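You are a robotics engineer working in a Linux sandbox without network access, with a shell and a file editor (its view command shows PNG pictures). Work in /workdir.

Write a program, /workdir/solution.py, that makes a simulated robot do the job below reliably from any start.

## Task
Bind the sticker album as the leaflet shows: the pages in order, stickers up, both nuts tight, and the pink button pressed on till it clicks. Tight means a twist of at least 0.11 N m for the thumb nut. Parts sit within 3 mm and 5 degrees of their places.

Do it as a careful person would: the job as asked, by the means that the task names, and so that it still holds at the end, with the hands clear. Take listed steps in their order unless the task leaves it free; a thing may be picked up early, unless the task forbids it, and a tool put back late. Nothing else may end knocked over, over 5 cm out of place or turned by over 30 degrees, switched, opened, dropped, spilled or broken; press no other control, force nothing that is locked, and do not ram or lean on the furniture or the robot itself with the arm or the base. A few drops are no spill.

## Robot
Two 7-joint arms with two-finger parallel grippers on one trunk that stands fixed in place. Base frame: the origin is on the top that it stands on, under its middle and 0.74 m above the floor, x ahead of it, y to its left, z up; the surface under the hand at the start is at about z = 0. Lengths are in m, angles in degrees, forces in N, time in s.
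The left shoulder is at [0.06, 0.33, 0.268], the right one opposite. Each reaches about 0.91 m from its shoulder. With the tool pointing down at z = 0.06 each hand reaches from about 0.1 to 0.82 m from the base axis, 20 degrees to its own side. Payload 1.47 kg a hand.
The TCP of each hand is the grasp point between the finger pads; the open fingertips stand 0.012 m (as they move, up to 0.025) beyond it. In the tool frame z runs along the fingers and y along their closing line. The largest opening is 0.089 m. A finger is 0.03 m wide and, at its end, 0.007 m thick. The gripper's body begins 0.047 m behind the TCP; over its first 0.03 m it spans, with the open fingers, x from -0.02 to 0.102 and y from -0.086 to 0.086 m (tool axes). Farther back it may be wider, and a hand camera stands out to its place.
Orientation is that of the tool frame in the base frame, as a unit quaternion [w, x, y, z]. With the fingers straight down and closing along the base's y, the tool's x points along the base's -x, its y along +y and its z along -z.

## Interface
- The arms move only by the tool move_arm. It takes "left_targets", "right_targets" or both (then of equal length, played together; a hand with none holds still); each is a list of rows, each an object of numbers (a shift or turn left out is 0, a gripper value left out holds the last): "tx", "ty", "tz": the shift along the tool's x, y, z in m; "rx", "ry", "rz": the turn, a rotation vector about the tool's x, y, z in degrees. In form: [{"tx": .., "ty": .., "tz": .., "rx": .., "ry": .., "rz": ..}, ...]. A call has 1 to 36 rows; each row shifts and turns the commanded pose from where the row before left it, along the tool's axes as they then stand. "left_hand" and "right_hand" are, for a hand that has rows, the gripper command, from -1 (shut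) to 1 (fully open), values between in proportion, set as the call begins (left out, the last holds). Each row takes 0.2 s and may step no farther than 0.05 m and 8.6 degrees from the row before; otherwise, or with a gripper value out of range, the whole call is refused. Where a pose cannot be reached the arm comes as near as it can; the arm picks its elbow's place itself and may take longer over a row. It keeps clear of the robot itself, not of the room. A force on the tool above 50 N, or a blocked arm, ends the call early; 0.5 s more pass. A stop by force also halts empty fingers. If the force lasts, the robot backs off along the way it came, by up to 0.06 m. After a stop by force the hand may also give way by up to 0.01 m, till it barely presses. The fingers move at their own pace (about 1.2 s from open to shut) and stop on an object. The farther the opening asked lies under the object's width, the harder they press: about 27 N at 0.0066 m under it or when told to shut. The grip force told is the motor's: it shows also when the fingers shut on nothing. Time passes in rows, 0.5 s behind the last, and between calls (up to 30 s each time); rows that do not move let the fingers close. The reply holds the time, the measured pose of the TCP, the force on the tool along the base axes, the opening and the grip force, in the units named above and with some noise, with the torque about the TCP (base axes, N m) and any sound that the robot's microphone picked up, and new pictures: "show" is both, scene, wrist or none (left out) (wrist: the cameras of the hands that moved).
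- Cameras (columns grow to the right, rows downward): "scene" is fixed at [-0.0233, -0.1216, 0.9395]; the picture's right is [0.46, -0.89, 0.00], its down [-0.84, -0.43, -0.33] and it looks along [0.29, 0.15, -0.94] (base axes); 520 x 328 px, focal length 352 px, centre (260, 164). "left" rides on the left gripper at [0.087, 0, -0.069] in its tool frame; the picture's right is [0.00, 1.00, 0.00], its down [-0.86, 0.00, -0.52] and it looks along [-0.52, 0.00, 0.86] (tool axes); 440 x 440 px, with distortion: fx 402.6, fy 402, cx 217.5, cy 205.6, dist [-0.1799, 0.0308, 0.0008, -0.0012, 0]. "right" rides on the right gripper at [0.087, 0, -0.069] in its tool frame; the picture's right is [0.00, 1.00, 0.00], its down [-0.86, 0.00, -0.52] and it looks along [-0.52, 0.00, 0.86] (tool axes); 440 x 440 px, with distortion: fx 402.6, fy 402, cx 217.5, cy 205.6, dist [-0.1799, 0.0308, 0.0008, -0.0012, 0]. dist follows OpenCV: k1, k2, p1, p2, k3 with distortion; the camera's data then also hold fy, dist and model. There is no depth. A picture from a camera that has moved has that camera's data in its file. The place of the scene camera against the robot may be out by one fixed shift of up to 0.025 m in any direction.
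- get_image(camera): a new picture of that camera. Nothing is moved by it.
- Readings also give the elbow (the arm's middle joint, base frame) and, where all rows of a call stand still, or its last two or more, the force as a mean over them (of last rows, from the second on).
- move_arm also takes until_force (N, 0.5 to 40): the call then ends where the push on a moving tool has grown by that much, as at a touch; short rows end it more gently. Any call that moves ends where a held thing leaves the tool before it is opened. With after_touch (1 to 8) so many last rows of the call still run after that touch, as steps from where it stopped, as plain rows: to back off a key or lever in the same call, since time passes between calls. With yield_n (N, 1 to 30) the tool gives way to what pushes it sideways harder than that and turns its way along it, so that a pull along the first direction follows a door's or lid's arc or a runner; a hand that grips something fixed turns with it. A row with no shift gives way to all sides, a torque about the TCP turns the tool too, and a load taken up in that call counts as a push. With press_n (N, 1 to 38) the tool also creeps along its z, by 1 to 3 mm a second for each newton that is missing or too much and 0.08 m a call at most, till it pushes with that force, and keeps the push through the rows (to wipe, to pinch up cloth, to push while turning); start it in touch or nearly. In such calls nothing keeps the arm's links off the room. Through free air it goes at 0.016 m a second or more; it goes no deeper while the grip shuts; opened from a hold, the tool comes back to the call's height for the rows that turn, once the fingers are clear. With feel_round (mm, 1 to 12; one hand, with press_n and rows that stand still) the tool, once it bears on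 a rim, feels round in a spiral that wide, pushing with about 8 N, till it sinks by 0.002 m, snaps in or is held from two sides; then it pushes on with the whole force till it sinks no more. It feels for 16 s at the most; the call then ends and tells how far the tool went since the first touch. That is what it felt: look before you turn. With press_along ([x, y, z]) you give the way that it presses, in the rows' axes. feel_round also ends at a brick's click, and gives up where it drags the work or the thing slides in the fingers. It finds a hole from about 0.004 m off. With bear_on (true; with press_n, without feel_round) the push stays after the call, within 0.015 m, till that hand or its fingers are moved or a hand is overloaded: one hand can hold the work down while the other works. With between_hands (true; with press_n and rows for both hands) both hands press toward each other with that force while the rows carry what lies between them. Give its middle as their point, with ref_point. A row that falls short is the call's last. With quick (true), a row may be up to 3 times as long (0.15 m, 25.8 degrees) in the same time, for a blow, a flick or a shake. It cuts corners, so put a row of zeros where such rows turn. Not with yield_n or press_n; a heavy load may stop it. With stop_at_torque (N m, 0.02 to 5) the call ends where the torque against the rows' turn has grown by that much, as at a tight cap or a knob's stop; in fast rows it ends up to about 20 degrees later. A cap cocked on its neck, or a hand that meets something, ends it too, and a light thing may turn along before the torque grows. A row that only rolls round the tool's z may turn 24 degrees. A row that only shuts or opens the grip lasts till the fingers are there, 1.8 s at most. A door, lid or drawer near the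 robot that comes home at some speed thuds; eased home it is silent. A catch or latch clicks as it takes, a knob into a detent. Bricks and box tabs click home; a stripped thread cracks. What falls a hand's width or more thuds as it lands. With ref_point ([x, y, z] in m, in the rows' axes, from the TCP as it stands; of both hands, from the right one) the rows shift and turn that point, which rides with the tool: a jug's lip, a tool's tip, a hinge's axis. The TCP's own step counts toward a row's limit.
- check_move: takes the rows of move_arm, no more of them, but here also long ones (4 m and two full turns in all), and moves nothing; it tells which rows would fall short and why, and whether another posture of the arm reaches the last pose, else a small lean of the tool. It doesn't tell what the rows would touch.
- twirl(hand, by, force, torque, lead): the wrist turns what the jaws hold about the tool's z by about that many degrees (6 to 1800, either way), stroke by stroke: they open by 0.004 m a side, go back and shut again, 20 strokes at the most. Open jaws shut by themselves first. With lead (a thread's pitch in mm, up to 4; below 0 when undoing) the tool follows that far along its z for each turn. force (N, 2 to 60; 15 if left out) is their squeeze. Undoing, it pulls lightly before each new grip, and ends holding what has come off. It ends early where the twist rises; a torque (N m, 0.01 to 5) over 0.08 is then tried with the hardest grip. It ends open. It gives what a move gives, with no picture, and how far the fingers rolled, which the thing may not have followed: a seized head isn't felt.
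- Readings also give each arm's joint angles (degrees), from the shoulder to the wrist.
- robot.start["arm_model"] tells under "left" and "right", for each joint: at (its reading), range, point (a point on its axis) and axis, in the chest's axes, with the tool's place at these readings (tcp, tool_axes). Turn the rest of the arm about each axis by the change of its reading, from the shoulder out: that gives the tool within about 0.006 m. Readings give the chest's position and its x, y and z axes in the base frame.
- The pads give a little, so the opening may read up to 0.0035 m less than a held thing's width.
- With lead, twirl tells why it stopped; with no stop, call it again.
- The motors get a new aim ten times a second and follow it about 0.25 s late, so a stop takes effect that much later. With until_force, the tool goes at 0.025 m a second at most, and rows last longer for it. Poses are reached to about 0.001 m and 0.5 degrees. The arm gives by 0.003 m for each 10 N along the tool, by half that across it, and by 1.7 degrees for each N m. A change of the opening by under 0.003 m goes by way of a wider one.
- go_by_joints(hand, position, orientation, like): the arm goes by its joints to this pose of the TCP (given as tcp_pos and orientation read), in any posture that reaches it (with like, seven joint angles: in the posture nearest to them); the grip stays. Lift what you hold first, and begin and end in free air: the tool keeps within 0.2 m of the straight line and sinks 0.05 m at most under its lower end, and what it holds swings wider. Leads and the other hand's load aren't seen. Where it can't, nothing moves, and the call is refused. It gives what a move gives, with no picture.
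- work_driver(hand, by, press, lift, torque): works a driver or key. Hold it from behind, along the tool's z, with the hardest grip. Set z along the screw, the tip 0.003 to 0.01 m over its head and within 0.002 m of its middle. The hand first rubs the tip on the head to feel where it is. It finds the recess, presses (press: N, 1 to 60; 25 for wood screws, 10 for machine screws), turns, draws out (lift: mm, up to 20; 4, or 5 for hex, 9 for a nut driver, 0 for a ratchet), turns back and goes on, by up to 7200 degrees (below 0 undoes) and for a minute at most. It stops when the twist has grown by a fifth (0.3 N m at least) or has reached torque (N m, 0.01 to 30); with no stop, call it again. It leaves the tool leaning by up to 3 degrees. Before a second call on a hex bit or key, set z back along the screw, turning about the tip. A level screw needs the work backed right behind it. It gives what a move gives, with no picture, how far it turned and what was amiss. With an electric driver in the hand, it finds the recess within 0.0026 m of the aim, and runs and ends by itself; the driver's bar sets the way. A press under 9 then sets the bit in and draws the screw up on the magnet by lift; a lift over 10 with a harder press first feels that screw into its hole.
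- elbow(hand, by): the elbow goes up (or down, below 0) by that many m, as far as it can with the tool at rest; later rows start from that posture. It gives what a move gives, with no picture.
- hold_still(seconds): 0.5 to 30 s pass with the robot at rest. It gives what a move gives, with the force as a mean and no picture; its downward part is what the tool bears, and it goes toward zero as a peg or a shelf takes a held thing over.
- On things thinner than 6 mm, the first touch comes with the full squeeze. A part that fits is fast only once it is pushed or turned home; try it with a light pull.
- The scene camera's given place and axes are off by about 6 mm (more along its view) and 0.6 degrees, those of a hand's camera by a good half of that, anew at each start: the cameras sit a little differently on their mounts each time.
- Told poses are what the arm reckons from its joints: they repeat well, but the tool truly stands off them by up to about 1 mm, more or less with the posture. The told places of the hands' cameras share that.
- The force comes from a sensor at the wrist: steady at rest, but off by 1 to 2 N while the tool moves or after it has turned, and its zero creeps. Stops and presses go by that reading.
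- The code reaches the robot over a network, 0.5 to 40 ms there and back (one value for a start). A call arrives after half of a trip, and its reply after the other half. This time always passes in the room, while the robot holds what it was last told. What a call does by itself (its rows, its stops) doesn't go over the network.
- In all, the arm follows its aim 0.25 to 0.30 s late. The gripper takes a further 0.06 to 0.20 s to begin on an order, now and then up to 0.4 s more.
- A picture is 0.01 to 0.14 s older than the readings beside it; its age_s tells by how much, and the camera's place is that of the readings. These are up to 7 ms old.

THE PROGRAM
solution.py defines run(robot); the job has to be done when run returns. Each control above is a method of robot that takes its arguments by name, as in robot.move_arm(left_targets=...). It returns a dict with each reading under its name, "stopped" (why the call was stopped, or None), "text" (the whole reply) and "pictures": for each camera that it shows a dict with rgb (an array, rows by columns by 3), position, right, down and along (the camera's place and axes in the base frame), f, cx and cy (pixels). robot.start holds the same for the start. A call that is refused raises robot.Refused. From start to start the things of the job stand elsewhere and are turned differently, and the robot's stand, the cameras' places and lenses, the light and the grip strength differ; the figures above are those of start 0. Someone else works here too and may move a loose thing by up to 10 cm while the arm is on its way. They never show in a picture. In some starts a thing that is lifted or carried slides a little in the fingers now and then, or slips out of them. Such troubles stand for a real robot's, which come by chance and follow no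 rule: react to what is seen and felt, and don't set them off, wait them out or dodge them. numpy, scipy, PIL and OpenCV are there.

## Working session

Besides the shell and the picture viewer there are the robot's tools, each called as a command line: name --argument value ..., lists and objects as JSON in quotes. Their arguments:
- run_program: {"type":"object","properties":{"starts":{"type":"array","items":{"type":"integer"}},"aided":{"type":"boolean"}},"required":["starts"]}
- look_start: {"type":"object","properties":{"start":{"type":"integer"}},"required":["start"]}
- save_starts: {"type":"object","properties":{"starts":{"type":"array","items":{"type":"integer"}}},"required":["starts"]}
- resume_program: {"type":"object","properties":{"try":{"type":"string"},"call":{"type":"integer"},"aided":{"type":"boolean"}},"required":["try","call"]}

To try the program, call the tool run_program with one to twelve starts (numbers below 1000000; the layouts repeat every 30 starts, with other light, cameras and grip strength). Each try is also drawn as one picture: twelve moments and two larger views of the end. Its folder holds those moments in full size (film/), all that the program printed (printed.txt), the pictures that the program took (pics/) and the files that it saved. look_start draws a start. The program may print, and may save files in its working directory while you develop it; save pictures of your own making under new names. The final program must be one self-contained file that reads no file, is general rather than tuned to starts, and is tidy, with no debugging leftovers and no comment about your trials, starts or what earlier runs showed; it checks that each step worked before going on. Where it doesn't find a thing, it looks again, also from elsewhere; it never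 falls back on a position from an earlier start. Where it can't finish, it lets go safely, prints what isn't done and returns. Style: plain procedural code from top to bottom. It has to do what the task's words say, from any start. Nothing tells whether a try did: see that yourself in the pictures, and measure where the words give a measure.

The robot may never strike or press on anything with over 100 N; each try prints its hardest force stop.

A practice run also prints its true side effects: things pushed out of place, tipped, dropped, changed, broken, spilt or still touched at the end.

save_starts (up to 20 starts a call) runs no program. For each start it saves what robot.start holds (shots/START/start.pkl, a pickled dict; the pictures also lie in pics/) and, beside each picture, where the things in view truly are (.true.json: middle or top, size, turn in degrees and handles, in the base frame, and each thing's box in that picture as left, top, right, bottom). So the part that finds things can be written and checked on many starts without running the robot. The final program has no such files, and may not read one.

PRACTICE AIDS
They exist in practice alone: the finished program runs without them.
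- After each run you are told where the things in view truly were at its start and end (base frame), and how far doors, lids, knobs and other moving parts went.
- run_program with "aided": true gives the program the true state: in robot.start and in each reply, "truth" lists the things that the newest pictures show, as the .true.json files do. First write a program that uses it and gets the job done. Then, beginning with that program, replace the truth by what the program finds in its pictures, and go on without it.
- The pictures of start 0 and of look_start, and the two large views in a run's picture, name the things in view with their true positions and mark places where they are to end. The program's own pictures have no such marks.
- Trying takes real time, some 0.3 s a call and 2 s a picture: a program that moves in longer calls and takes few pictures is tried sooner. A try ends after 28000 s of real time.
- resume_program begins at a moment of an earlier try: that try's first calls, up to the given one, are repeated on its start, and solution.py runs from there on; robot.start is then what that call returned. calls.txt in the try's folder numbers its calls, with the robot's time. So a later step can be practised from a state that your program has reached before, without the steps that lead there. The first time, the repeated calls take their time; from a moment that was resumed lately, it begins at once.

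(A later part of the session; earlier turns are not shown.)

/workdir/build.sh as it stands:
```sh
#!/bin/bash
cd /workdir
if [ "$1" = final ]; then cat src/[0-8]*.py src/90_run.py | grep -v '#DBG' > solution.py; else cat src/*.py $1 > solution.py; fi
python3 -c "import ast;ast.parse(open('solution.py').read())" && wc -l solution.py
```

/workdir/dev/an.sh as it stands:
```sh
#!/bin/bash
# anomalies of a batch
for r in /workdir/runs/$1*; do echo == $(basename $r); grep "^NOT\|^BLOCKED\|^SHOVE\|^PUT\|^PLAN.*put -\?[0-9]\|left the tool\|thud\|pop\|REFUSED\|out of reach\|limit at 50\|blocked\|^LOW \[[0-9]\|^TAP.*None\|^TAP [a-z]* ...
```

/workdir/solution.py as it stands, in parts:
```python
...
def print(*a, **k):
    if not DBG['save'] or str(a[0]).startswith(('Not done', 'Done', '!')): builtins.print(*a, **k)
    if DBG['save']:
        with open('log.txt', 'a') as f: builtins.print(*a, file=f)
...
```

run_program --starts '[612,613,614,615,616,617,618,619,620,621,622,623]' --aided false

```text
start 612: the program ran to its end; ended at 847 s after 378 calls; force stops 0; side effects: none; picture: runs/046_start612/film.png
truly, at the start (base frame, m): sticker page middle [0.372, -0.164, 0.018], turned -90.0 degrees; sticker page middle [0.472, 0.286, 0.018], turned -90.0 degrees; sticker page middle [0.272, -0.164, 0.018], turned -90.0 degrees; sticker page middle [0.272, 0.286, 0.018], turned -90.0 degrees; sticker page middle [0.472, -0.164, 0.018], turned -90.0 degrees; sticker page middle [0.372, 0.286, 0.018], turned -90.0 degrees; album cover middle [0.482, 0.061, 0.021], turned -90.0 degrees; spine bar middle [0.257, 0.061, 0.02], turned -90.0 degrees; thumb nut middle [0.136, -0.057, 0.007], turned 170.0 degrees; thumb nut middle [0.503, 0.149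, 0.016], turned 64.0 degrees; press button middle [0.498, 0.185, 0.015], turned 16.0 degrees; album back middle [0.372, 0.061, 0.027], turned -90.0 degrees; cream project board middle [0.372, 0.061, 0.009], turned -90.0 degrees; sticker album leaflet middle [0.665, 0.072, 0.133], turned -91.0 degrees
truly, at the end (base frame, m): sticker page middle [0.368, 0.062, 0.014], turned -90.0 degrees; sticker page middle [0.368, 0.061, 0.017], turned -90.0 degrees; sticker page middle [0.368, 0.061, 0.019], turned -90.0 degrees; sticker page middle [0.368, 0.062, 0.022], turned -90.0 degrees; sticker page middle [0.368, 0.062, 0.024], turned -91.0 degrees; sticker page middle [0.368, 0.062, 0.027], turned -90.0 degrees; album cover middle [0.372, 0.062, 0.031], turned -90.0 degrees; spine bar middle [0.388, 0.062, 0.034], turned -90.0 degrees; thumb nut middle [0.389, 0.102, 0.043], turned 129.0 degrees; thumb nut middle [0.388, 0.022, 0.043], turned 45.0 degrees; press button middle [0.36, 0.02, 0.037], turned 16.0 degrees
Done: the album is bound.

start 613: the program ran to its end; ended at 827 s after 366 calls; force stops 0; side effects: none; picture: runs/046_start613/film.png
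truly, at the start (base frame, m): sticker page middle [0.322, -0.164, 0.018], turned -90.0 degrees; sticker page middle [0.421, 0.286, 0.018], turned -90.0 degrees; sticker page middle [0.222, -0.164, 0.018], turned -90.0 degrees; sticker page middle [0.221, 0.286, 0.018], turned -90.0 degrees; sticker page middle [0.422, -0.164, 0.018], turned -90.0 degrees; sticker page middle [0.321, 0.286, 0.018], turned -90.0 degrees; album cover middle [0.432, 0.061, 0.021], turned -90.0 degrees; spine bar middle [0.207, 0.061, 0.02], turned -90.0 degrees; thumb nut middle [0.352, -0.072, 0.016], turned 68.0 degrees; thumb nut middle [0.32, 0.194, 0.016], turned 36.0 degrees; press button middle [0.446, 0.193, 0.015], turned 130.0 degrees; album back middle [0.322, 0.061, 0.027], turned -90.0 degrees; cream project board middle [0.322, 0.061, 0.009], turned -90.0 degrees; sticker album leaflet middle [0.62, 0.082, 0.133], turned -89.0 degrees; ball of twine middle [0.662, -0.449, 0.035], turned 90.0 degrees
truly, at the end (base frame, m): sticker page middle [0.319, 0.061, 0.014], turned -89.0 degrees; sticker page middle [0.319, 0.061, 0.017], turned -89.0 degrees; sticker page middle [0.318, 0.061, 0.019], turned -90.0 degrees; sticker page middle [0.318, 0.061, 0.022], turned -90.0 degrees; sticker page middle [0.318, 0.061, 0.024], turned -90.0 degrees; sticker page middle [0.319, 0.06, 0.027], turned -90.0 degrees; album cover middle [0.322, 0.06, 0.031], turned -90.0 degrees; spine bar middle [0.339, 0.061, 0.034], turned -90.0 degrees; thumb nut middle [0.339, 0.021, 0.043], turned 86.0 degrees; thumb nut middle [0.339, 0.101, 0.043], turned -49.0 degrees; press button middle [0.31, 0.018, 0.037], turned 133.0 degrees; ball of twine middle [0.662, -0.449, 0.035], turned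 90.0 degrees
Done: the album is bound.

start 614: the program ran to its end; ended at 910 s after 411 calls; force stops 0; side effects: none; picture: runs/046_start614/film.png
truly, at the start (base frame, m): sticker page middle [0.372, -0.114, 0.018], turned -90.0 degrees; sticker page middle [0.472, 0.336, 0.018], turned -90.0 degrees; sticker page middle [0.272, -0.114, 0.018], turned -90.0 degrees; sticker page middle [0.272, 0.336, 0.018], turned -90.0 degrees; sticker page middle [0.472, -0.114, 0.018], turned -90.0 degrees; sticker page middle [0.372, 0.336, 0.018], turned -90.0 degrees; album cover middle [0.482, 0.111, 0.021], turned -90.0 degrees; spine bar middle [0.257, 0.111, 0.02], turned -90.0 degrees; thumb nut middle [0.499, 0.012, 0.016], turned 33.0 degrees; thumb nut middle [0.211, 0.412, 0.009], turned -2.0 degrees; press button middle [0.421, 0.208, 0.015], turned 100.0 degrees; album back middle [0.372, 0.111, 0.027], turned -90.0 degrees; cream project board middle [0.372, 0.111, 0.009], turned -90.0 degrees; sticker album leaflet middle [0.669, 0.1, 0.133], turned -88.0 degrees
truly, at the end (base frame, m): sticker page middle [0.369, 0.112, 0.014], turned -90.0 degrees; sticker page middle [0.369, 0.112, 0.017], turned -90.0 degrees; sticker page middle [0.37, 0.111, 0.019], turned -90.0 degrees; sticker page middle [0.37, 0.112, 0.022], turned -90.0 degrees; sticker page middle [0.368, 0.111, 0.024], turned -90.0 degrees; sticker page middle [0.368, 0.112, 0.027], turned -90.0 degrees; album cover middle [0.372, 0.112, 0.031], turned -90.0 degrees; spine bar middle [0.39, 0.112, 0.034], turned -90.0 degrees; thumb nut middle [0.389, 0.071, 0.043], turned -81.0 degrees; thumb nut middle [0.389, 0.151, 0.043], turned 159.0 degrees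; press button middle [0.36, 0.069, 0.037], turned 114.0 degrees
Done: the album is bound.

start 615: the program ran to its end; ended at 907 s after 418 calls; force stops 0; side effects: none; picture: runs/046_start615/film.png
truly, at the start (base frame, m): sticker page middle [0.321, -0.164, 0.018], turned -90.0 degrees; sticker page middle [0.421, 0.286, 0.018], turned -90.0 degrees; sticker page middle [0.221, -0.164, 0.018], turned -90.0 degrees; sticker page middle [0.221, 0.286, 0.018], turned -90.0 degrees; sticker page middle [0.421, -0.164, 0.018], turned -90.0 degrees; sticker page middle [0.321, 0.286, 0.018], turned -90.0 degrees; album cover middle [0.432, 0.061, 0.021], turned -90.0 degrees; spine bar middle [0.207, 0.061, 0.02], turned -90.0 degrees; thumb nut middle [0.09, 0.223, 0.007], turned 14.0 degrees; thumb nut middle [0.173, 0.202, 0.016], turned -109.0 degrees; press button middle [0.358, -0.313, 0.006], turned 32.0 degrees; album back middle [0.322, 0.061, 0.027], turned -90.0 degrees; sticker album leaflet middle [0.609, 0.068, 0.133], turned -89.0 degrees; cream project board middle [0.322, 0.061, 0.009], turned -90.0 degrees; ball of twine middle [0.662, -0.45, 0.035], turned 90.0 degrees
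truly, at the end (base frame, m): sticker page middle [0.319, 0.061, 0.014], turned -90.0 degrees; sticker page middle [0.319, 0.061, 0.017], turned -89.0 degrees; sticker page middle [0.319, 0.061, 0.019], turned -89.0 degrees; sticker page middle [0.319, 0.061, 0.022], turned -89.0 degrees; sticker page middle [0.319, 0.061, 0.024], turned -89.0 degrees; sticker page middle [0.319, 0.061, 0.027], turned -89.0 degrees; album cover middle [0.322, 0.061, 0.031], turned -90.0 degrees; spine bar middle [0.339, 0.061, 0.034], turned -89.0 degrees; thumb nut middle [0.339, 0.101, 0.043], turned 43.0 degrees; thumb nut middle [0.34, 0.021, 0.043], turned -96.0 degrees; press button middle [0.311, 0.019, 0.037], turned 32.0 degrees; ball of twine middle [0.662, -0.45, 0.035], turned 90.0 degrees; succulent middle [0.662, 0.561, 0.053], turned 90.0 degrees
Done: the album is bound.

start 616: the program ran to its end; ended at 826 s after 393 calls; force stops 0; side effects: none; picture: runs/046_start616/film.png
truly, at the start (base frame, m): sticker page middle [0.372, -0.114, 0.018], turned -90.0 degrees; sticker page middle [0.471, 0.336, 0.018], turned -90.0 degrees; sticker page middle [0.272, -0.114, 0.018], turned -90.0 degrees; sticker page middle [0.271, 0.336, 0.018], turned -90.0 degrees; sticker page middle [0.472, -0.114, 0.018], turned -90.0 degrees; sticker page middle [0.371, 0.336, 0.018], turned -90.0 degrees; album cover middle [0.482, 0.111, 0.021], turned -90.0 degrees; spine bar middle [0.257, 0.111, 0.02], turned -90.0 degrees; thumb nut middle [0.474, 0.0, 0.016], turned -120.0 degrees; thumb nut middle [0.517, 0.207, 0.016], turned 13.0 degrees; press button middle [0.431, 0.081, 0.015], turned 113.0 degrees; sticker album leaflet middle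 [0.661, 0.053, 0.133], turned -88.0 degrees; album back middle [0.372, 0.111, 0.027], turned -90.0 degrees; cream project board middle [0.372, 0.111, 0.009], turned -90.0 degrees
truly, at the end (base frame, m): sticker page middle [0.368, 0.112, 0.014], turned -90.0 degrees; sticker page middle [0.368, 0.111, 0.017], turned -90.0 degrees; sticker page middle [0.368, 0.112, 0.019], turned -90.0 degrees; sticker page middle [0.368, 0.112, 0.022], turned -90.0 degrees; sticker page middle [0.368, 0.111, 0.024], turned -90.0 degrees; sticker page middle [0.368, 0.111, 0.027], turned -90.0 degrees; album cover middle [0.372, 0.112, 0.031], turned -90.0 degrees; spine bar middle [0.388, 0.111, 0.034], turned -90.0 degrees; thumb nut middle [0.388, 0.072, 0.043], turned -92.0 degrees; thumb nut middle [0.389, 0.152, 0.043], turned -6.0 degrees; press button middle [0.359, 0.07, 0.037], turned 111.0 degrees
Done: the album is bound.

start 617: the program ran to its end; ended at 814 s after 368 calls; force stops 0; side effects: none; picture: runs/046_start617/film.png
truly, at the start (base frame, m): sticker page middle [0.322, -0.214, 0.018], turned -90.0 degrees; sticker page middle [0.421, 0.236, 0.018], turned -90.0 degrees; sticker page middle [0.222, -0.214, 0.018], turned -90.0 degrees; sticker page middle [0.221, 0.236, 0.018], turned -90.0 degrees; sticker page middle [0.422, -0.214, 0.018], turned -90.0 degrees; sticker page middle [0.321, 0.236, 0.018], turned -90.0 degrees; album cover middle [0.432, 0.011, 0.021], turned -90.0 degrees; spine bar middle [0.207, 0.011, 0.02], turned -90.0 degrees; thumb nut middle [0.077, 0.118, 0.007], turned 79.0 degrees; thumb nut middle [0.479, 0.277, 0.016], turned -20.0 degrees; press button middle [0.109, -0.044, 0.006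], turned -151.0 degrees; sticker album leaflet middle [0.63, 0.039, 0.133], turned -90.0 degrees; album back middle [0.322, 0.011, 0.027], turned -90.0 degrees; cream project board middle [0.322, 0.011, 0.009], turned -90.0 degrees
truly, at the end (base frame, m): sticker page middle [0.318, 0.01, 0.024], turned -90.0 degrees; album cover middle [0.322, 0.01, 0.031], turned -90.0 degrees; spine bar middle [0.339, 0.01, 0.034], turned -90.0 degrees; thumb nut middle [0.339, 0.05, 0.043], turned 100.0 degrees; thumb nut middle [0.339, -0.03, 0.043], turned 8.0 degrees; press button middle [0.31, -0.032, 0.037], turned -106.0 degrees; succulent middle [0.662, 0.511, 0.053], turned 90.0 degrees; ball of twine middle [0.662, -0.499, 0.035], turned 90.0 degrees
Done: the album is bound.

start 618: the program ran to its end; ended at 880 s after 386 calls; force stops 0; side effects: none; picture: runs/046_start618/film.png
truly, at the start (base frame, m): sticker page middle [0.322, -0.114, 0.018], turned -90.0 degrees; sticker page middle [0.421, 0.336, 0.018], turned -90.0 degrees; sticker page middle [0.222, -0.114, 0.018], turned -90.0 degrees; sticker page middle [0.221, 0.336, 0.018], turned -90.0 degrees; sticker page middle [0.422, -0.114, 0.018], turned -90.0 degrees; sticker page middle [0.321, 0.336, 0.018], turned -90.0 degrees; album cover middle [0.432, 0.111, 0.021], turned -90.0 degrees; spine bar middle [0.207, 0.111, 0.02], turned -90.0 degrees; thumb nut middle [0.369, 0.013, 0.016], turned -83.0 degrees; press button middle [0.379, 0.117, 0.015], turned 101.0 degrees; sticker album leaflet middle [0.621, 0.01, 0.133], turned -91.0 degrees; album back middle [0.322, 0.111, 0.027], turned -90.0 degrees; cream project board middle [0.322, 0.111, 0.009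], turned -90.0 degrees; ball of twine middle [0.662, -0.399, 0.035], turned 90.0 degrees
truly, at the end (base frame, m): sticker page middle [0.319, 0.111, 0.014], turned -90.0 degrees; sticker page middle [0.319, 0.111, 0.017], turned -90.0 degrees; sticker page middle [0.319, 0.111, 0.019], turned -90.0 degrees; sticker page middle [0.318, 0.112, 0.022], turned -90.0 degrees; sticker page middle [0.319, 0.112, 0.024], turned -90.0 degrees; sticker page middle [0.319, 0.112, 0.027], turned -90.0 degrees; album cover middle [0.322, 0.112, 0.031], turned -90.0 degrees; spine bar middle [0.339, 0.112, 0.034], turned -89.0 degrees; thumb nut middle [0.34, 0.072, 0.043], turned -146.0 degrees; thumb nut middle [0.339, 0.152, 0.043], turned 167.0 degrees; press button middle [0.31, 0.07, 0.037], turned 105.0 degrees; ball of twine middle [0.662, -0.399, 0.035], turned 90.0 degrees
Done: the album is bound.

start 619: the program ran to its end; ended at 910 s after 411 calls; force stops 0; side effects: none; picture: runs/046_start619/film.png
truly, at the start (base frame, m): sticker page middle [0.322, -0.164, 0.018], turned -90.0 degrees; sticker page middle [0.421, 0.286, 0.018], turned -90.0 degrees; sticker page middle [0.222, -0.164, 0.018], turned -90.0 degrees; sticker page middle [0.221, 0.286, 0.018], turned -90.0 degrees; sticker page middle [0.422, -0.164, 0.018], turned -90.0 degrees; sticker page middle [0.321, 0.286, 0.018], turned -90.0 degrees; album cover middle [0.432, 0.061, 0.021], turned -90.0 degrees; spine bar middle [0.207, 0.061, 0.02], turned -90.0 degrees; thumb nut middle [0.118, 0.098, 0.007], turned 119.0 degrees; press button middle [0.316, -0.03, 0.015], turned 125.0 degrees; sticker album leaflet middle [0.609, 0.031, 0.133], turned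 -94.0 degrees; ball of twine middle [0.662, -0.449, 0.035], turned 90.0 degrees; album back middle [0.322, 0.061, 0.027], turned -90.0 degrees; cream project board middle [0.322, 0.061, 0.009], turned -90.0 degrees
truly, at the end (base frame, m): sticker page middle [0.318, 0.061, 0.014], turned -90.0 degrees; sticker page middle [0.318, 0.06, 0.017], turned -90.0 degrees; sticker page middle [0.318, 0.061, 0.019], turned -90.0 degrees; sticker page middle [0.318, 0.061, 0.022], turned -90.0 degrees; sticker page middle [0.318, 0.061, 0.024], turned -90.0 degrees; sticker page middle [0.318, 0.06, 0.027], turned -91.0 degrees; album cover middle [0.322, 0.061, 0.031], turned -90.0 degrees; spine bar middle [0.339, 0.061, 0.034], turned -90.0 degrees; thumb nut middle [0.339, 0.101, 0.043], turned 155.0 degrees; thumb nut middle [0.338, 0.021, 0.043], turned 106.0 degrees; press button middle [0.31, 0.019, 0.037], turned 35.0 degrees; ball of twine middle [0.662, -0.449, 0.035], turned 90.0 degrees; succulent middle [0.662, 0.561, 0.053], turned 90.0 degrees
Done: the album is bound.

start 620: the program ran to its end; ended at 857 s after 404 calls; force stops 0; side effects: none; picture: runs/046_start620/film.png
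truly, at the start (base frame, m): sticker page middle [0.372, -0.114, 0.018], turned -90.0 degrees; sticker page middle [0.471, 0.336, 0.018], turned -90.0 degrees; sticker page middle [0.272, -0.114, 0.018], turned -90.0 degrees; sticker page middle [0.271, 0.336, 0.018], turned -90.0 degrees; sticker page middle [0.472, -0.114, 0.018], turned -90.0 degrees; sticker page middle [0.371, 0.336, 0.018], turned -90.0 degrees; album cover middle [0.482, 0.111, 0.021], turned -90.0 degrees; spine bar middle [0.257, 0.111, 0.02], turned -90.0 degrees; thumb nut middle [0.219, 0.192, 0.016], turned -29.0 degrees; thumb nut middle [0.161, 0.089, 0.007], turned -152.0 degrees; press button middle [0.204, 0.101, 0.01], turned -36.0 degrees; album back middle [0.372, 0.111, 0.027], turned -90.0 degrees; cream project board middle [0.372, 0.111, 0.009], turned -90.0 degrees; sticker album leaflet middle [0.66, 0.121, 0.133], turned -90.0 degrees
truly, at the end (base frame, m): sticker page middle [0.368, 0.112, 0.014], turned -90.0 degrees; sticker page middle [0.368, 0.112, 0.017], turned -90.0 degrees; sticker page middle [0.368, 0.112, 0.019], turned -90.0 degrees; sticker page middle [0.368, 0.112, 0.022], turned -90.0 degrees; sticker page middle [0.368, 0.112, 0.024], turned -90.0 degrees; sticker page middle [0.368, 0.111, 0.027], turned -90.0 degrees; album cover middle [0.371, 0.112, 0.031], turned -90.0 degrees; spine bar middle [0.388, 0.112, 0.034], turned -90.0 degrees; thumb nut middle [0.389, 0.072, 0.043], turned -34.0 degrees; thumb nut middle [0.389, 0.152, 0.043], turned -158.0 degrees; press button middle [0.359, 0.07, 0.037], turned -135.0 degrees; ball of twine middle [0.712, -0.399, 0.035], turned 90.0 degrees
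Done: the album is bound.

start 621: the program ran to its end; ended at 805 s after 374 calls; force stops 0; side effects: none; picture: runs/046_start621/film.png
truly, at the start (base frame, m): sticker page middle [0.372, -0.164, 0.018], turned -90.0 degrees; sticker page middle [0.471, 0.286, 0.018], turned -90.0 degrees; sticker page middle [0.272, -0.164, 0.018], turned -90.0 degrees; sticker page middle [0.271, 0.286, 0.018], turned -90.0 degrees; sticker page middle [0.472, -0.164, 0.018], turned -90.0 degrees; sticker page middle [0.371, 0.286, 0.018], turned -90.0 degrees; album cover middle [0.482, 0.061, 0.021], turned -90.0 degrees; spine bar middle [0.257, 0.061, 0.02], turned -90.0 degrees; thumb nut middle [0.267, -0.063, 0.016], turned -86.0 degrees; thumb nut middle [0.32, 0.113, 0.016], turned 153.0 degrees; press button middle [0.326, 0.169, 0.015], turned 84.0 degrees; album back middle [0.372, 0.061, 0.027], turned -90.0 degrees; cream project board middle [0.372, 0.061, 0.009], turned -90.0 degrees; sticker album leaflet middle [0.669, 0.117, 0.133], turned -89.0 degrees
truly, at the end (base frame, m): sticker page middle [0.368, 0.062, 0.014], turned -89.0 degrees; sticker page middle [0.368, 0.062, 0.017], turned -89.0 degrees; sticker page middle [0.368, 0.062, 0.019], turned -90.0 degrees; sticker page middle [0.368, 0.062, 0.022], turned -90.0 degrees; sticker page middle [0.368, 0.062, 0.024], turned -89.0 degrees; sticker page middle [0.368, 0.061, 0.027], turned -89.0 degrees; album cover middle [0.372, 0.062, 0.031], turned -90.0 degrees; spine bar middle [0.388, 0.062, 0.034], turned -90.0 degrees; thumb nut middle [0.388, 0.022, 0.043], turned -61.0 degrees; thumb nut middle [0.388, 0.102, 0.043], turned 40.0 degrees; press button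 middle [0.36, 0.02, 0.037], turned 111.0 degrees
Done: the album is bound.

start 622: the program ran to its end; ended at 843 s after 386 calls; force stops 0; side effects: none; picture: runs/046_start622/film.png
truly, at the start (base frame, m): sticker page middle [0.372, -0.214, 0.018], turned -90.0 degrees; sticker page middle [0.471, 0.236, 0.018], turned -90.0 degrees; sticker page middle [0.272, -0.214, 0.018], turned -90.0 degrees; sticker page middle [0.271, 0.236, 0.018], turned -90.0 degrees; sticker page middle [0.472, -0.214, 0.018], turned -90.0 degrees; sticker page middle [0.371, 0.236, 0.018], turned -90.0 degrees; album cover middle [0.482, 0.011, 0.021], turned -90.0 degrees; spine bar middle [0.257, 0.011, 0.02], turned -90.0 degrees; thumb nut middle [0.149, -0.139, 0.007], turned -175.0 degrees; thumb nut middle [0.378, -0.087, 0.016], turned -58.0 degrees; press button middle [0.492, -0.115, 0.015], turned 4.0 degrees; sticker album leaflet middle [0.662, 0.074, 0.133], turned -87.0 degrees; album back middle [0.372, 0.011, 0.027], turned -90.0 degrees; cream project board middle [0.372, 0.011, 0.009], turned -90.0 degrees; ball of twine middle [0.712, -0.499, 0.035], turned 90.0 degrees
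truly, at the end (base frame, m): album cover middle [0.372, 0.011, 0.031], turned -90.0 degrees; spine bar middle [0.389, 0.012, 0.034], turned -90.0 degrees; thumb nut middle [0.388, -0.028, 0.043], turned 143.0 degrees; thumb nut middle [0.389, 0.052, 0.043], turned -51.0 degrees; press button middle [0.36, -0.031, 0.037], turned 4.0 degrees; folded blue t-shirt middle [0.547, 0.761, 0.03], turned -89.0 degrees; succulent middle [0.712, 0.511, 0.053], turned 90.0 degrees; folded blue t-shirt middle [0.553, 0.767, 0.01], turned -91.0 degrees; ball of twine middle [0.712, -0.499, 0.035], turned 90.0 degrees
Done: the album is bound.

start 623: the program ran to its end; ended at 936 s after 432 calls; force stops 0; side effects: none; picture: runs/046_start623/film.png
truly, at the start (base frame, m): sticker page middle [0.372, -0.164, 0.018], turned -90.0 degrees; sticker page middle [0.471, 0.286, 0.018], turned -90.0 degrees; sticker page middle [0.272, -0.164, 0.018], turned -90.0 degrees; sticker page middle [0.271, 0.286, 0.018], turned -90.0 degrees; sticker page middle [0.472, -0.164, 0.018], turned -90.0 degrees; sticker page middle [0.371, 0.286, 0.018], turned -90.0 degrees; album cover middle [0.482, 0.061, 0.021], turned -90.0 degrees; spine bar middle [0.257, 0.061, 0.02], turned -90.0 degrees; thumb nut middle [0.343, -0.064, 0.016], turned 79.0 degrees; thumb nut middle [0.228, 0.39, 0.007], turned -117.0 degrees; album back middle [0.372, 0.061, 0.027], turned -90.0 degrees; cream project board middle [0.372, 0.061, 0.009], turned -90.0 degrees; sticker album leaflet middle [0.654, 0.107, 0.133], turned -88.0 degrees; ball of twine middle [0.712, -0.449, 0.035], turned 90.0 degrees
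truly, at the end (base frame, m): sticker page middle [0.368, 0.062, 0.014], turned -90.0 degrees; sticker page middle [0.368, 0.061, 0.017], turned -91.0 degrees; sticker page middle [0.369, 0.061, 0.019], turned -91.0 degrees; sticker page middle [0.369, 0.061, 0.022], turned -90.0 degrees; sticker page middle [0.369, 0.061, 0.024], turned -91.0 degrees; sticker page middle [0.369, 0.062, 0.027], turned -91.0 degrees; album cover middle [0.372, 0.061, 0.031], turned -91.0 degrees; spine bar middle [0.389, 0.061, 0.034], turned -91.0 degrees; thumb nut middle [0.388, 0.022, 0.043], turned 102.0 degrees; thumb nut middle [0.389, 0.102, 0.043], turned 138.0 degrees; press button middle [0.36, 0.019, 0.037], turned 26.0 degrees; ball of twine middle [0.712, -0.449, 0.035], turned 90.0 degrees
Done: the album is bound.
```

```bash
cd /workdir && dev/an.sh 046; grep -c "rose to the torque" runs/046*/log.txt | tr '\n' ' '
```

```text
== 046_start612
== 046_start613
== 046_start614
PLAN nut 1.70 right yaw -66 lean -15 put -65 held [-9.2  0.  18.1] left 17
== 046_start615
BLOCKED cover
PLAN nut 1.11 right yaw 135 lean 25 put 25 held [10.6  0.  20.7] left 0
== 046_start616
== 046_start617
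== 046_start618
PLAN nut 1.36 right yaw 120 lean 25 put 25 held [ 6.4  0.  22.4] left 0
== 046_start619
REFUSED it found no way there; nothing moved [78.2 -94.9 150.0 | -0.0 0.0 -87.6]
  .290 579s l swing<travel [81.6 -89.2 152.6] y92 s0 left hand out of reach, approached as far as the arm can: row 27 (row 27: the
PLAN nut 0.45 left yaw 135 lean 0 put 0 held [-9.   0.  19.6] left 0
== 046_start620
PLAN button 1.20 left yaw -178 lean 0 put 15 held [ 9.   0.  17.3] left 27
== 046_start621
== 046_start622
== 046_start623
PLAN nut 1.18 right yaw -90 lean -15 put -15 held [-9.8  0.  20.4] left 0
PLAN button 1.58 left yaw -160 lean 15 put -65 held [-7.6  0.  22.7] left 13
runs/046_start612/log.txt:2 runs/046_start613/log.txt:2 runs/046_start614/log.txt:2 runs/046_start615/log.txt:2 runs/046_start616/log.txt:2 runs/046_start617/log.txt:2 runs/046_start618/log.txt:2 runs/046_start619/log.txt:2 runs/046_start620/log.txt:2 runs/046_start621/log.txt:2 runs/046_start622/log.txt:2 runs/046_start623/log.txt:2 
```

```bash
cd /workdir && ./build.sh final && awk 'length>100{print FILENAME": "FNR}' solution.py; grep -n "DBG\|dbg_\|pickle\|open(\|truth\|fmt(" solution.py; grep -n "print(" solution.py; python3 -m pyflakes solution.py 2>/dev/null; python3 - <<'EOF'
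import ast,re
s=open('/workdir/solution.py').read()
t=ast.parse(s)
names=[n.name for n in t.body if isinstance(n,ast.FunctionDef)]+[x.id for n in t.body if isinstance(n,ast.Assign) for tt in n.targets for x in ast.walk(tt) if isinstance(x,ast.Name)]
print('unused:',[n for n in names if len(re.findall(r'\b'+n+r'\b',s))<2])
EOF
cp solution.py dev/final_v2.py
```

```text
1653 solution.py
1647:        print('Done: the album is bound.')
1649:        print(f'Not done: {", ".join(left_to_do)} ({trouble})')
unused: ['run']
```

run_program --starts '[624,625,626,627,628,629,630,631,632,633,634,636]' --aided false

```text
start 624: the program ran to its end; ended at 838 s after 371 calls; force stops 0; side effects: none; picture: runs/047_start624/film.png
truly, at the start (base frame, m): sticker page middle [0.372, -0.114, 0.018], turned -90.0 degrees; sticker page middle [0.471, 0.336, 0.018], turned -90.0 degrees; sticker page middle [0.272, -0.114, 0.018], turned -90.0 degrees; sticker page middle [0.271, 0.336, 0.018], turned -90.0 degrees; sticker page middle [0.472, -0.114, 0.018], turned -90.0 degrees; sticker page middle [0.371, 0.336, 0.018], turned -90.0 degrees; album cover middle [0.482, 0.111, 0.021], turned -90.0 degrees; spine bar middle [0.257, 0.111, 0.02], turned -90.0 degrees; thumb nut middle [0.457, 0.006, 0.016], turned 92.0 degrees; thumb nut middle [0.42, 0.248, 0.016], turned 32.0 degrees; press button middle [0.37, -0.246, 0.006], turned 84.0 degrees; album back middle [0.372, 0.111, 0.027], turned -90.0 degrees; cream project board middle [0.372, 0.111, 0.009], turned -90.0 degrees; sticker album leaflet middle [0.674, 0.128, 0.133], turned -88.0 degrees; ball of twine middle [0.712, -0.399, 0.035], turned 90.0 degrees
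truly, at the end (base frame, m): sticker page middle [0.369, 0.112, 0.014], turned -90.0 degrees; sticker page middle [0.369, 0.112, 0.017], turned -90.0 degrees; sticker page middle [0.369, 0.111, 0.019], turned -90.0 degrees; sticker page middle [0.369, 0.111, 0.022], turned -90.0 degrees; sticker page middle [0.368, 0.111, 0.024], turned -90.0 degrees; sticker page middle [0.369, 0.111, 0.027], turned -90.0 degrees; album cover middle [0.372, 0.111, 0.031], turned -90.0 degrees; spine bar middle [0.389, 0.111, 0.034], turned -90.0 degrees; thumb nut middle [0.389, 0.071, 0.043], turned 21.0 degrees; thumb nut middle [0.389, 0.151, 0.043], turned -72.0 degrees; press button middle [0.36, 0.069, 0.037], turned 70.0 degrees; ball of twine middle [0.712, -0.399, 0.035], turned 90.0 degrees
Done: the album is bound.

start 625: the program ran to its end; ended at 947 s after 431 calls; force stops 0; side effects: none; picture: runs/047_start625/film.png
truly, at the start (base frame, m): sticker page middle [0.372, -0.164, 0.018], turned -90.0 degrees; sticker page middle [0.471, 0.286, 0.018], turned -90.0 degrees; sticker page middle [0.271, 0.286, 0.018], turned -90.0 degrees; sticker page middle [0.472, -0.164, 0.018], turned -90.0 degrees; sticker page middle [0.371, 0.286, 0.018], turned -90.0 degrees; album cover middle [0.482, 0.061, 0.021], turned -90.0 degrees; spine bar middle [0.257, 0.061, 0.02], turned -90.0 degrees; thumb nut middle [0.553, 0.166, 0.01], turned 21.0 degrees; thumb nut middle [0.285, 0.194, 0.016], turned 58.0 degrees; press button middle [0.198, 0.16, 0.006], turned 10.0 degrees; album back middle [0.372, 0.061, 0.027], turned -90.0 degrees; cream project board middle [0.372, 0.061, 0.009], turned -90.0 degrees; sticker album leaflet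 middle [0.657, 0.053, 0.133], turned -90.0 degrees
truly, at the end (base frame, m): sticker page middle [0.368, 0.061, 0.014], turned -89.0 degrees; sticker page middle [0.368, 0.061, 0.017], turned -89.0 degrees; sticker page middle [0.368, 0.06, 0.019], turned -89.0 degrees; sticker page middle [0.368, 0.06, 0.022], turned -89.0 degrees; sticker page middle [0.368, 0.061, 0.024], turned -89.0 degrees; sticker page middle [0.368, 0.061, 0.027], turned -89.0 degrees; album cover middle [0.372, 0.06, 0.031], turned -89.0 degrees; spine bar middle [0.388, 0.061, 0.034], turned -89.0 degrees; thumb nut middle [0.388, 0.101, 0.043], turned -159.0 degrees; thumb nut middle [0.389, 0.021, 0.043], turned -16.0 degrees; press button middle [0.36, 0.018, 0.037], turned 105.0 degrees
Done: the album is bound.

start 626: the program ran to its end; ended at 821 s after 375 calls; force stops 0; side effects: none; picture: runs/047_start626/film.png
truly, at the start (base frame, m): sticker page middle [0.372, -0.114, 0.018], turned -90.0 degrees; sticker page middle [0.471, 0.336, 0.018], turned -90.0 degrees; sticker page middle [0.272, -0.114, 0.018], turned -90.0 degrees; sticker page middle [0.271, 0.336, 0.018], turned -90.0 degrees; sticker page middle [0.472, -0.114, 0.018], turned -90.0 degrees; sticker page middle [0.371, 0.336, 0.018], turned -90.0 degrees; album cover middle [0.482, 0.111, 0.021], turned -90.0 degrees; spine bar middle [0.257, 0.111, 0.02], turned -90.0 degrees; thumb nut middle [0.5, -0.01, 0.016], turned -159.0 degrees; thumb nut middle [0.301, 0.14, 0.016], turned -92.0 degrees; press button middle [0.302, 0.057, 0.015], turned 59.0 degrees; album back middle [0.372, 0.111, 0.027], turned -90.0 degrees; cream project board middle [0.372, 0.111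, 0.009], turned -90.0 degrees; sticker album leaflet middle [0.663, 0.195, 0.133], turned -89.0 degrees
truly, at the end (base frame, m): sticker page middle [0.368, 0.111, 0.014], turned -90.0 degrees; sticker page middle [0.368, 0.111, 0.017], turned -90.0 degrees; sticker page middle [0.368, 0.111, 0.019], turned -90.0 degrees; sticker page middle [0.368, 0.111, 0.022], turned -90.0 degrees; sticker page middle [0.368, 0.111, 0.024], turned -90.0 degrees; sticker page middle [0.368, 0.111, 0.027], turned -90.0 degrees; album cover middle [0.372, 0.111, 0.031], turned -90.0 degrees; spine bar middle [0.388, 0.111, 0.034], turned -91.0 degrees; thumb nut middle [0.388, 0.071, 0.043], turned -92.0 degrees; thumb nut middle [0.389, 0.151, 0.043], turned 167.0 degrees; press button middle [0.36, 0.069, 0.037], turned 105.0 degrees; ball of twine middle [0.712, -0.399, 0.035], turned 90.0 degrees
Done: the album is bound.

start 627: the program ran to its end; ended at 860 s after 389 calls; force stops 0; side effects: none; picture: runs/047_start627/film.png
truly, at the start (base frame, m): sticker page middle [0.322, -0.264, 0.018], turned -90.0 degrees; sticker page middle [0.422, 0.186, 0.018], turned -90.0 degrees; sticker page middle [0.222, -0.264, 0.018], turned -90.0 degrees; sticker page middle [0.222, 0.186, 0.018], turned -90.0 degrees; sticker page middle [0.422, -0.264, 0.018], turned -90.0 degrees; sticker page middle [0.322, 0.186, 0.018], turned -90.0 degrees; album cover middle [0.432, -0.039, 0.021], turned -90.0 degrees; spine bar middle [0.207, -0.039, 0.02], turned -90.0 degrees; thumb nut middle [0.367, -0.133, 0.016], turned 41.0 degrees; thumb nut middle [0.429, -0.173, 0.016], turned 21.0 degrees; press button middle [0.49, -0.309, 0.01],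 turned 167.0 degrees; sticker album leaflet middle [0.6, -0.024, 0.133], turned -89.0 degrees; album back middle [0.322, -0.039, 0.027], turned -90.0 degrees; cream project board middle [0.322, -0.039, 0.009], turned -90.0 degrees; ball of twine middle [0.662, -0.55, 0.035], turned 90.0 degrees
truly, at the end (base frame, m): sticker page middle [0.318, -0.039, 0.014], turned -89.0 degrees; sticker page middle [0.318, -0.039, 0.017], turned -89.0 degrees; sticker page middle [0.318, -0.039, 0.019], turned -89.0 degrees; sticker page middle [0.318, -0.039, 0.022], turned -89.0 degrees; sticker page middle [0.318, -0.039, 0.024], turned -89.0 degrees; sticker page middle [0.318, -0.039, 0.027], turned -89.0 degrees; album cover middle [0.322, -0.039, 0.031], turned -89.0 degrees; spine bar middle [0.339, -0.039, 0.034], turned -89.0 degrees; thumb nut middle [0.338, 0.001, 0.043], turned 19.0 degrees; thumb nut middle [0.339, -0.079, 0.043], turned 59.0 degrees; press button middle [0.31, -0.081, 0.037], turned -173.0 degrees; folded blue t-shirt middle [0.497, 0.711, 0.03], turned -89.0 degrees; ball of twine middle [0.662, -0.55, 0.035], turned 90.0 degrees; folded blue t-shirt middle [0.503, 0.716, 0.01], turned -91.0 degrees; succulent middle [0.662, 0.461, 0.053], turned 90.0 degrees
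Done: the album is bound.

start 628: the program ran to its end; ended at 815 s after 378 calls; force stops 0; side effects: none; picture: runs/047_start628/film.png
truly, at the start (base frame, m): sticker page middle [0.322, -0.164, 0.018], turned -90.0 degrees; sticker page middle [0.421, 0.286, 0.018], turned -90.0 degrees; sticker page middle [0.222, -0.164, 0.018], turned -90.0 degrees; sticker page middle [0.221, 0.286, 0.018], turned -90.0 degrees; sticker page middle [0.422, -0.164, 0.018], turned -90.0 degrees; sticker page middle [0.321, 0.286, 0.018], turned -90.0 degrees; album cover middle [0.432, 0.061, 0.021], turned -90.0 degrees; spine bar middle [0.207, 0.061, 0.02], turned -90.0 degrees; thumb nut middle [0.335, -0.024, 0.016], turned -78.0 degrees; thumb nut middle [0.181, -0.053, 0.016], turned -174.0 degrees; press button middle [0.346, 0.2, 0.015], turned 155.0 degrees; sticker album leaflet middle [0.61, 0.052, 0.133], turned -92.0 degrees; album back middle [0.322, 0.061, 0.027], turned -90.0 degrees; cream project board middle [0.322, 0.061, 0.009], turned -90.0 degrees; ball of twine middle [0.662, -0.449, 0.035], turned 90.0 degrees
truly, at the end (base frame, m): sticker page middle [0.319, 0.061, 0.014], turned -89.0 degrees; sticker page middle [0.319, 0.061, 0.019], turned -89.0 degrees; sticker page middle [0.319, 0.061, 0.022], turned -90.0 degrees; sticker page middle [0.319, 0.061, 0.024], turned -90.0 degrees; sticker page middle [0.319, 0.061, 0.027], turned -90.0 degrees; album cover middle [0.323, 0.061, 0.031], turned -90.0 degrees; spine bar middle [0.339, 0.061, 0.034], turned -89.0 degrees; thumb nut middle [0.339, 0.101, 0.043], turned -101.0 degrees; thumb nut middle [0.339, 0.021, 0.043], turned 154.0 degrees; press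 button middle [0.311, 0.019, 0.037], turned -173.0 degrees; succulent middle [0.662, 0.561, 0.053], turned 90.0 degrees; ball of twine middle [0.662, -0.449, 0.035], turned 90.0 degrees
Done: the album is bound.

start 629: the program ran to its end; ended at 946 s after 450 calls; force stops 0; side effects: none; picture: runs/047_start629/film.png
truly, at the start (base frame, m): sticker page middle [0.372, -0.214, 0.018], turned -90.0 degrees; sticker page middle [0.472, 0.236, 0.018], turned -90.0 degrees; sticker page middle [0.272, -0.214, 0.018], turned -90.0 degrees; sticker page middle [0.272, 0.236, 0.018], turned -90.0 degrees; sticker page middle [0.472, -0.214, 0.018], turned -90.0 degrees; sticker page middle [0.372, 0.236, 0.018], turned -90.0 degrees; album cover middle [0.482, 0.011, 0.021], turned -90.0 degrees; spine bar middle [0.257, 0.011, 0.02], turned -90.0 degrees; thumb nut middle [0.187, 0.133, 0.007], turned -105.0 degrees; thumb nut middle [0.232, -0.097, 0.016], turned 6.0 degrees; press button middle [0.435, -0.336, 0.006], turned 113.0 degrees; album back middle [0.372, 0.011, 0.027], turned -90.0 degrees; sticker album leaflet middle [0.669, 0.023, 0.133], turned -91.0 degrees; cream project board middle [0.372, 0.011, 0.009], turned -90.0 degrees; ball of twine middle [0.712, -0.5, 0.035], turned 90.0 degrees
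truly, at the end (base frame, m): sticker page middle [0.368, 0.011, 0.014], turned -90.0 degrees; sticker page middle [0.369, 0.011, 0.017], turned -90.0 degrees; sticker page middle [0.369, 0.011, 0.019], turned -90.0 degrees; sticker page middle [0.369, 0.011, 0.022], turned -90.0 degrees; sticker page middle [0.369, 0.011, 0.024], turned -90.0 degrees; sticker page middle [0.369, 0.011, 0.027], turned -89.0 degrees; album cover middle [0.372, 0.011, 0.031], turned -90.0 degrees; spine bar middle [0.389, 0.011, 0.034], turned -90.0 degrees; thumb nut middle [0.389, 0.051, 0.043], turned -30.0 degrees; thumb nut middle [0.39, -0.029, 0.043], turned 18.0 degrees; press button middle [0.36, -0.031, 0.037], turned 113.0 degrees; succulent middle [0.712, 0.511, 0.053], turned 90.0 degrees; ball of twine middle [0.712, -0.5, 0.035], turned 90.0 degrees
Done: the album is bound.

start 630: the program ran to its end; ended at 858 s after 374 calls; force stops 0; side effects: none; picture: runs/047_start630/film.png
truly, at the start (base frame, m): sticker page middle [0.322, -0.164, 0.018], turned -90.0 degrees; sticker page middle [0.421, 0.286, 0.018], turned -90.0 degrees; sticker page middle [0.221, 0.286, 0.018], turned -90.0 degrees; sticker page middle [0.422, -0.164, 0.018], turned -90.0 degrees; sticker page middle [0.321, 0.286, 0.018], turned -90.0 degrees; album cover middle [0.432, 0.061, 0.021], turned -90.0 degrees; spine bar middle [0.207, 0.061, 0.02], turned -90.0 degrees; thumb nut middle [0.382, 0.178, 0.016], turned -52.0 degrees; thumb nut middle [0.396, 0.381, 0.007], turned 34.0 degrees; press button middle [0.328, 0.156, 0.015], turned 109.0 degrees; album back middle [0.322, 0.061, 0.027], turned -90.0 degrees; cream project board middle [0.322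, 0.061, 0.009], turned -90.0 degrees; sticker album leaflet middle [0.608, 0.032, 0.133], turned -88.0 degrees; ball of twine middle [0.662, -0.449, 0.035], turned 90.0 degrees
truly, at the end (base frame, m): sticker page middle [0.319, 0.061, 0.014], turned -89.0 degrees; sticker page middle [0.319, 0.06, 0.017], turned -90.0 degrees; sticker page middle [0.319, 0.06, 0.019], turned -90.0 degrees; sticker page middle [0.319, 0.061, 0.022], turned -90.0 degrees; sticker page middle [0.319, 0.061, 0.024], turned -90.0 degrees; sticker page middle [0.318, 0.06, 0.027], turned -89.0 degrees; album cover middle [0.322, 0.061, 0.031], turned -90.0 degrees; spine bar middle [0.34, 0.061, 0.034], turned -90.0 degrees; thumb nut middle [0.339, 0.101, 0.043], turned -141.0 degrees; thumb nut middle [0.339, 0.021, 0.043], turned -158.0 degrees; press button middle [0.31, 0.018, 0.037], turned -175.0 degrees; ball of twine middle [0.662, -0.449, 0.035], turned 90.0 degrees
Done: the album is bound.

start 631: the program ran to its end; ended at 869 s after 376 calls; force stops 0; side effects: none; picture: runs/047_start631/film.png
truly, at the start (base frame, m): sticker page middle [0.372, -0.214, 0.018], turned -90.0 degrees; sticker page middle [0.471, 0.236, 0.018], turned -90.0 degrees; sticker page middle [0.272, -0.214, 0.018], turned -90.0 degrees; sticker page middle [0.271, 0.236, 0.018], turned -90.0 degrees; sticker page middle [0.472, -0.214, 0.018], turned -90.0 degrees; sticker page middle [0.371, 0.236, 0.018], turned -90.0 degrees; album cover middle [0.482, 0.011, 0.021], turned -90.0 degrees; spine bar middle [0.257, 0.011, 0.02], turned -90.0 degrees; thumb nut middle [0.411, 0.113, 0.016], turned 62.0 degrees; thumb nut middle [0.528, 0.364, 0.007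], turned 34.0 degrees; album back middle [0.372, 0.011, 0.027], turned -90.0 degrees; sticker album leaflet middle [0.656, 0.022, 0.133], turned -92.0 degrees; cream project board middle [0.372, 0.011, 0.009], turned -90.0 degrees; ball of twine middle [0.712, -0.499, 0.035], turned 90.0 degrees
truly, at the end (base frame, m): sticker page middle [0.368, 0.01, 0.014], turned -90.0 degrees; sticker page middle [0.368, 0.01, 0.017], turned -90.0 degrees; sticker page middle [0.369, 0.01, 0.019], turned -90.0 degrees; sticker page middle [0.368, 0.01, 0.022], turned -90.0 degrees; sticker page middle [0.368, 0.01, 0.024], turned -90.0 degrees; sticker page middle [0.368, 0.01, 0.027], turned -90.0 degrees; album cover middle [0.372, 0.01, 0.031], turned -90.0 degrees; spine bar middle [0.389, 0.01, 0.034], turned -90.0 degrees; thumb nut middle [0.389, 0.05, 0.043], turned -29.0 degrees; thumb nut middle [0.388, -0.03, 0.043], turned -173.0 degrees; press button middle [0.36, -0.032, 0.037], turned -173.0 degrees
Done: the album is bound.

start 632: the program ran to its end; ended at 896 s after 428 calls; force stops 0; side effects: none; picture: runs/047_start632/film.png
truly, at the start (base frame, m): sticker page middle [0.372, -0.314, 0.018], turned -90.0 degrees; sticker page middle [0.472, 0.136, 0.018], turned -90.0 degrees; sticker page middle [0.272, -0.314, 0.018], turned -90.0 degrees; sticker page middle [0.272, 0.136, 0.018], turned -90.0 degrees; sticker page middle [0.472, -0.314, 0.018], turned -90.0 degrees; sticker page middle [0.372, 0.136, 0.018], turned -90.0 degrees; album cover middle [0.482, -0.089, 0.021], turned -90.0 degrees; spine bar middle [0.257, -0.089, 0.02], turned -90.0 degrees; thumb nut middle [0.196, 0.232, 0.007], turned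 83.0 degrees; thumb nut middle [0.518, -0.222, 0.016], turned -69.0 degrees; press button middle [0.177, -0.173, 0.006], turned 83.0 degrees; album back middle [0.372, -0.089, 0.027], turned -90.0 degrees; sticker album leaflet middle [0.657, -0.145, 0.133], turned -92.0 degrees; cream project board middle [0.372, -0.089, 0.009], turned -90.0 degrees; ball of twine middle [0.712, -0.6, 0.035], turned 90.0 degrees
truly, at the end (base frame, m): sticker page middle [0.369, -0.09, 0.014], turned -89.0 degrees; sticker page middle [0.369, -0.09, 0.017], turned -90.0 degrees; sticker page middle [0.369, -0.09, 0.019], turned -90.0 degrees; sticker page middle [0.369, -0.089, 0.022], turned -90.0 degrees; sticker page middle [0.369, -0.089, 0.024], turned -90.0 degrees; sticker page middle [0.369, -0.09, 0.027], turned -89.0 degrees; album cover middle [0.372, -0.089, 0.031], turned -89.0 degrees; spine bar middle [0.39, -0.089, 0.034], turned -89.0 degrees; thumb nut middle [0.389, -0.05, 0.043], turned 107.0 degrees; thumb nut middle [0.389, -0.13, 0.043], turned -94.0 degrees; press button middle [0.36, -0.131, 0.037], turned 132.0 degrees; ball of twine middle [0.712, -0.6, 0.035], turned 90.0 degrees; pink t-shirt middle [0.305, 0.688, 0.022], its own corners (two of the hem, then the upper outer ends) [[0.218, 0.695, 0.002], [0.285, 0.606, 0.001], [0.345, 0.61, 0.001], [0.215, 0.769, 0.001]], the middle of its top edge [0.364, 0.675, 0.002], 26% lying open
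Done: the album is bound.

start 633: the program ran to its end; ended at 846 s after 402 calls; force stops 0; side effects: none; picture: runs/047_start633/film.png
truly, at the start (base frame, m): sticker page middle [0.322, -0.214, 0.018], turned -90.0 degrees; sticker page middle [0.421, 0.236, 0.018], turned -90.0 degrees; sticker page middle [0.222, -0.214, 0.018], turned -90.0 degrees; sticker page middle [0.221, 0.236, 0.018], turned -90.0 degrees; sticker page middle [0.422, -0.214, 0.018], turned -90.0 degrees; sticker page middle [0.321, 0.236, 0.018], turned -90.0 degrees; album cover middle [0.432, 0.011, 0.021], turned -90.0 degrees; spine bar middle [0.207, 0.011, 0.02], turned -90.0 degrees; thumb nut middle [0.457, -0.082, 0.016], turned 20.0 degrees; thumb nut middle [0.327, -0.099, 0.016], turned -87.0 degrees; press button middle [0.118, -0.026, 0.006], turned -7.0 degrees; sticker album leaflet middle [0.619, 0.029, 0.133], turned -92.0 degrees; ball of twine middle [0.662, -0.499, 0.035], turned 90.0 degrees; album back middle [0.322, 0.011, 0.027], turned -90.0 degrees; cream project board middle [0.322, 0.011, 0.009], turned -90.0 degrees
truly, at the end (base frame, m): sticker page middle [0.319, 0.012, 0.014], turned -90.0 degrees; sticker page middle [0.319, 0.012, 0.017], turned -90.0 degrees; sticker page middle [0.319, 0.011, 0.019], turned -90.0 degrees; sticker page middle [0.319, 0.011, 0.022], turned -90.0 degrees; sticker page middle [0.319, 0.012, 0.024], turned -90.0 degrees; sticker page middle [0.319, 0.011, 0.027], turned -90.0 degrees; album cover middle [0.322, 0.011, 0.031], turned -90.0 degrees; spine bar middle [0.34, 0.011, 0.034], turned -90.0 degrees; thumb nut middle [0.34, 0.052, 0.043], turned 80.0 degrees; thumb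 nut middle [0.34, -0.028, 0.043], turned -69.0 degrees; press button middle [0.311, -0.031, 0.037], turned 51.0 degrees; ball of twine middle [0.662, -0.499, 0.035], turned 90.0 degrees
Done: the album is bound.

start 634: the program ran to its end; ended at 820 s after 370 calls; force stops 0; side effects: none; picture: runs/047_start634/film.png
truly, at the start (base frame, m): sticker page middle [0.371, -0.164, 0.018], turned -90.0 degrees; sticker page middle [0.471, 0.286, 0.018], turned -90.0 degrees; sticker page middle [0.271, -0.164, 0.018], turned -90.0 degrees; sticker page middle [0.271, 0.286, 0.018], turned -90.0 degrees; sticker page middle [0.471, -0.164, 0.018], turned -90.0 degrees; sticker page middle [0.371, 0.286, 0.018], turned -90.0 degrees; album cover middle [0.482, 0.061, 0.021], turned -90.0 degrees; spine bar middle [0.257, 0.061, 0.02], turned -90.0 degrees; thumb nut middle [0.327, -0.035, 0.016], turned -92.0 degrees; thumb nut middle [0.224, 0.091, 0.016], turned 73.0 degrees; press button middle [0.367, -0.063, 0.015], turned 144.0 degrees; album back middle [0.372, 0.061, 0.027], turned -90.0 degrees; cream project board middle [0.372, 0.061, 0.009], turned -90.0 degrees; sticker album leaflet middle [0.65, -0.005, 0.133], turned -90.0 degrees
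truly, at the end (base frame, m): sticker page middle [0.368, 0.061, 0.014], turned -90.0 degrees; sticker page middle [0.368, 0.06, 0.017], turned -90.0 degrees; sticker page middle [0.369, 0.06, 0.019], turned -90.0 degrees; sticker page middle [0.369, 0.061, 0.022], turned -90.0 degrees; sticker page middle [0.369, 0.061, 0.024], turned -90.0 degrees; sticker page middle [0.369, 0.061, 0.027], turned -90.0 degrees; album cover middle [0.372, 0.06, 0.031], turned -90.0 degrees; spine bar middle [0.389, 0.061, 0.034], turned -90.0 degrees; thumb nut middle [0.389, 0.021, 0.043], turned -65.0 degrees; thumb nut middle [0.389, 0.101, 0.043], turned -24.0 degrees; press button middle [0.361, 0.018, 0.037], turned 100.0 degrees; ball of twine middle [0.712, -0.45, 0.035], turned 90.0 degrees
Done: the album is bound.

start 636: the program ran to its end; ended at 917 s after 428 calls; force stops 0; side effects: none; picture: runs/047_start636/film.png
truly, at the start (base frame, m): sticker page middle [0.322, -0.164, 0.018], turned -90.0 degrees; sticker page middle [0.422, 0.286, 0.018], turned -90.0 degrees; sticker page middle [0.222, -0.164, 0.018], turned -90.0 degrees; sticker page middle [0.222, 0.286, 0.018], turned -90.0 degrees; sticker page middle [0.422, -0.164, 0.018], turned -90.0 degrees; sticker page middle [0.322, 0.286, 0.018], turned -90.0 degrees; album cover middle [0.432, 0.061, 0.021], turned -90.0 degrees; spine bar middle [0.207, 0.061, 0.02], turned -90.0 degrees; thumb nut middle [0.148, 0.227, 0.007], turned -140.0 degrees; thumb nut middle [0.407, -0.039, 0.016], turned 12.0 degrees; press button middle [0.49, -0.036, 0.01], turned -16.0 degrees; sticker album leaflet middle [0.622, 0.051, 0.133], turned -92.0 degrees; album back middle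 [0.322, 0.061, 0.027], turned -90.0 degrees; cream project board middle [0.322, 0.061, 0.009], turned -90.0 degrees
truly, at the end (base frame, m): sticker page middle [0.319, 0.061, 0.014], turned -90.0 degrees; sticker page middle [0.318, 0.061, 0.017], turned -90.0 degrees; sticker page middle [0.319, 0.061, 0.019], turned -90.0 degrees; sticker page middle [0.319, 0.062, 0.022], turned -90.0 degrees; sticker page middle [0.319, 0.061, 0.024], turned -90.0 degrees; sticker page middle [0.319, 0.061, 0.027], turned -90.0 degrees; album cover middle [0.322, 0.061, 0.031], turned -90.0 degrees; spine bar middle [0.339, 0.061, 0.034], turned -90.0 degrees; thumb nut middle [0.339, 0.101, 0.043], turned -158.0 degrees; thumb nut middle [0.34, 0.021, 0.043], turned 32.0 degrees; press button middle [0.31, 0.019, 0.037], turned -35.0 degrees; succulent middle [0.662, 0.561, 0.053], turned 90.0 degrees; ball of twine middle [0.662, -0.45, 0.035], turned 90.0 degrees; folded blue t-shirt middle [0.497, 0.811, 0.03], turned -89.0 degrees
Done: the album is bound.
```

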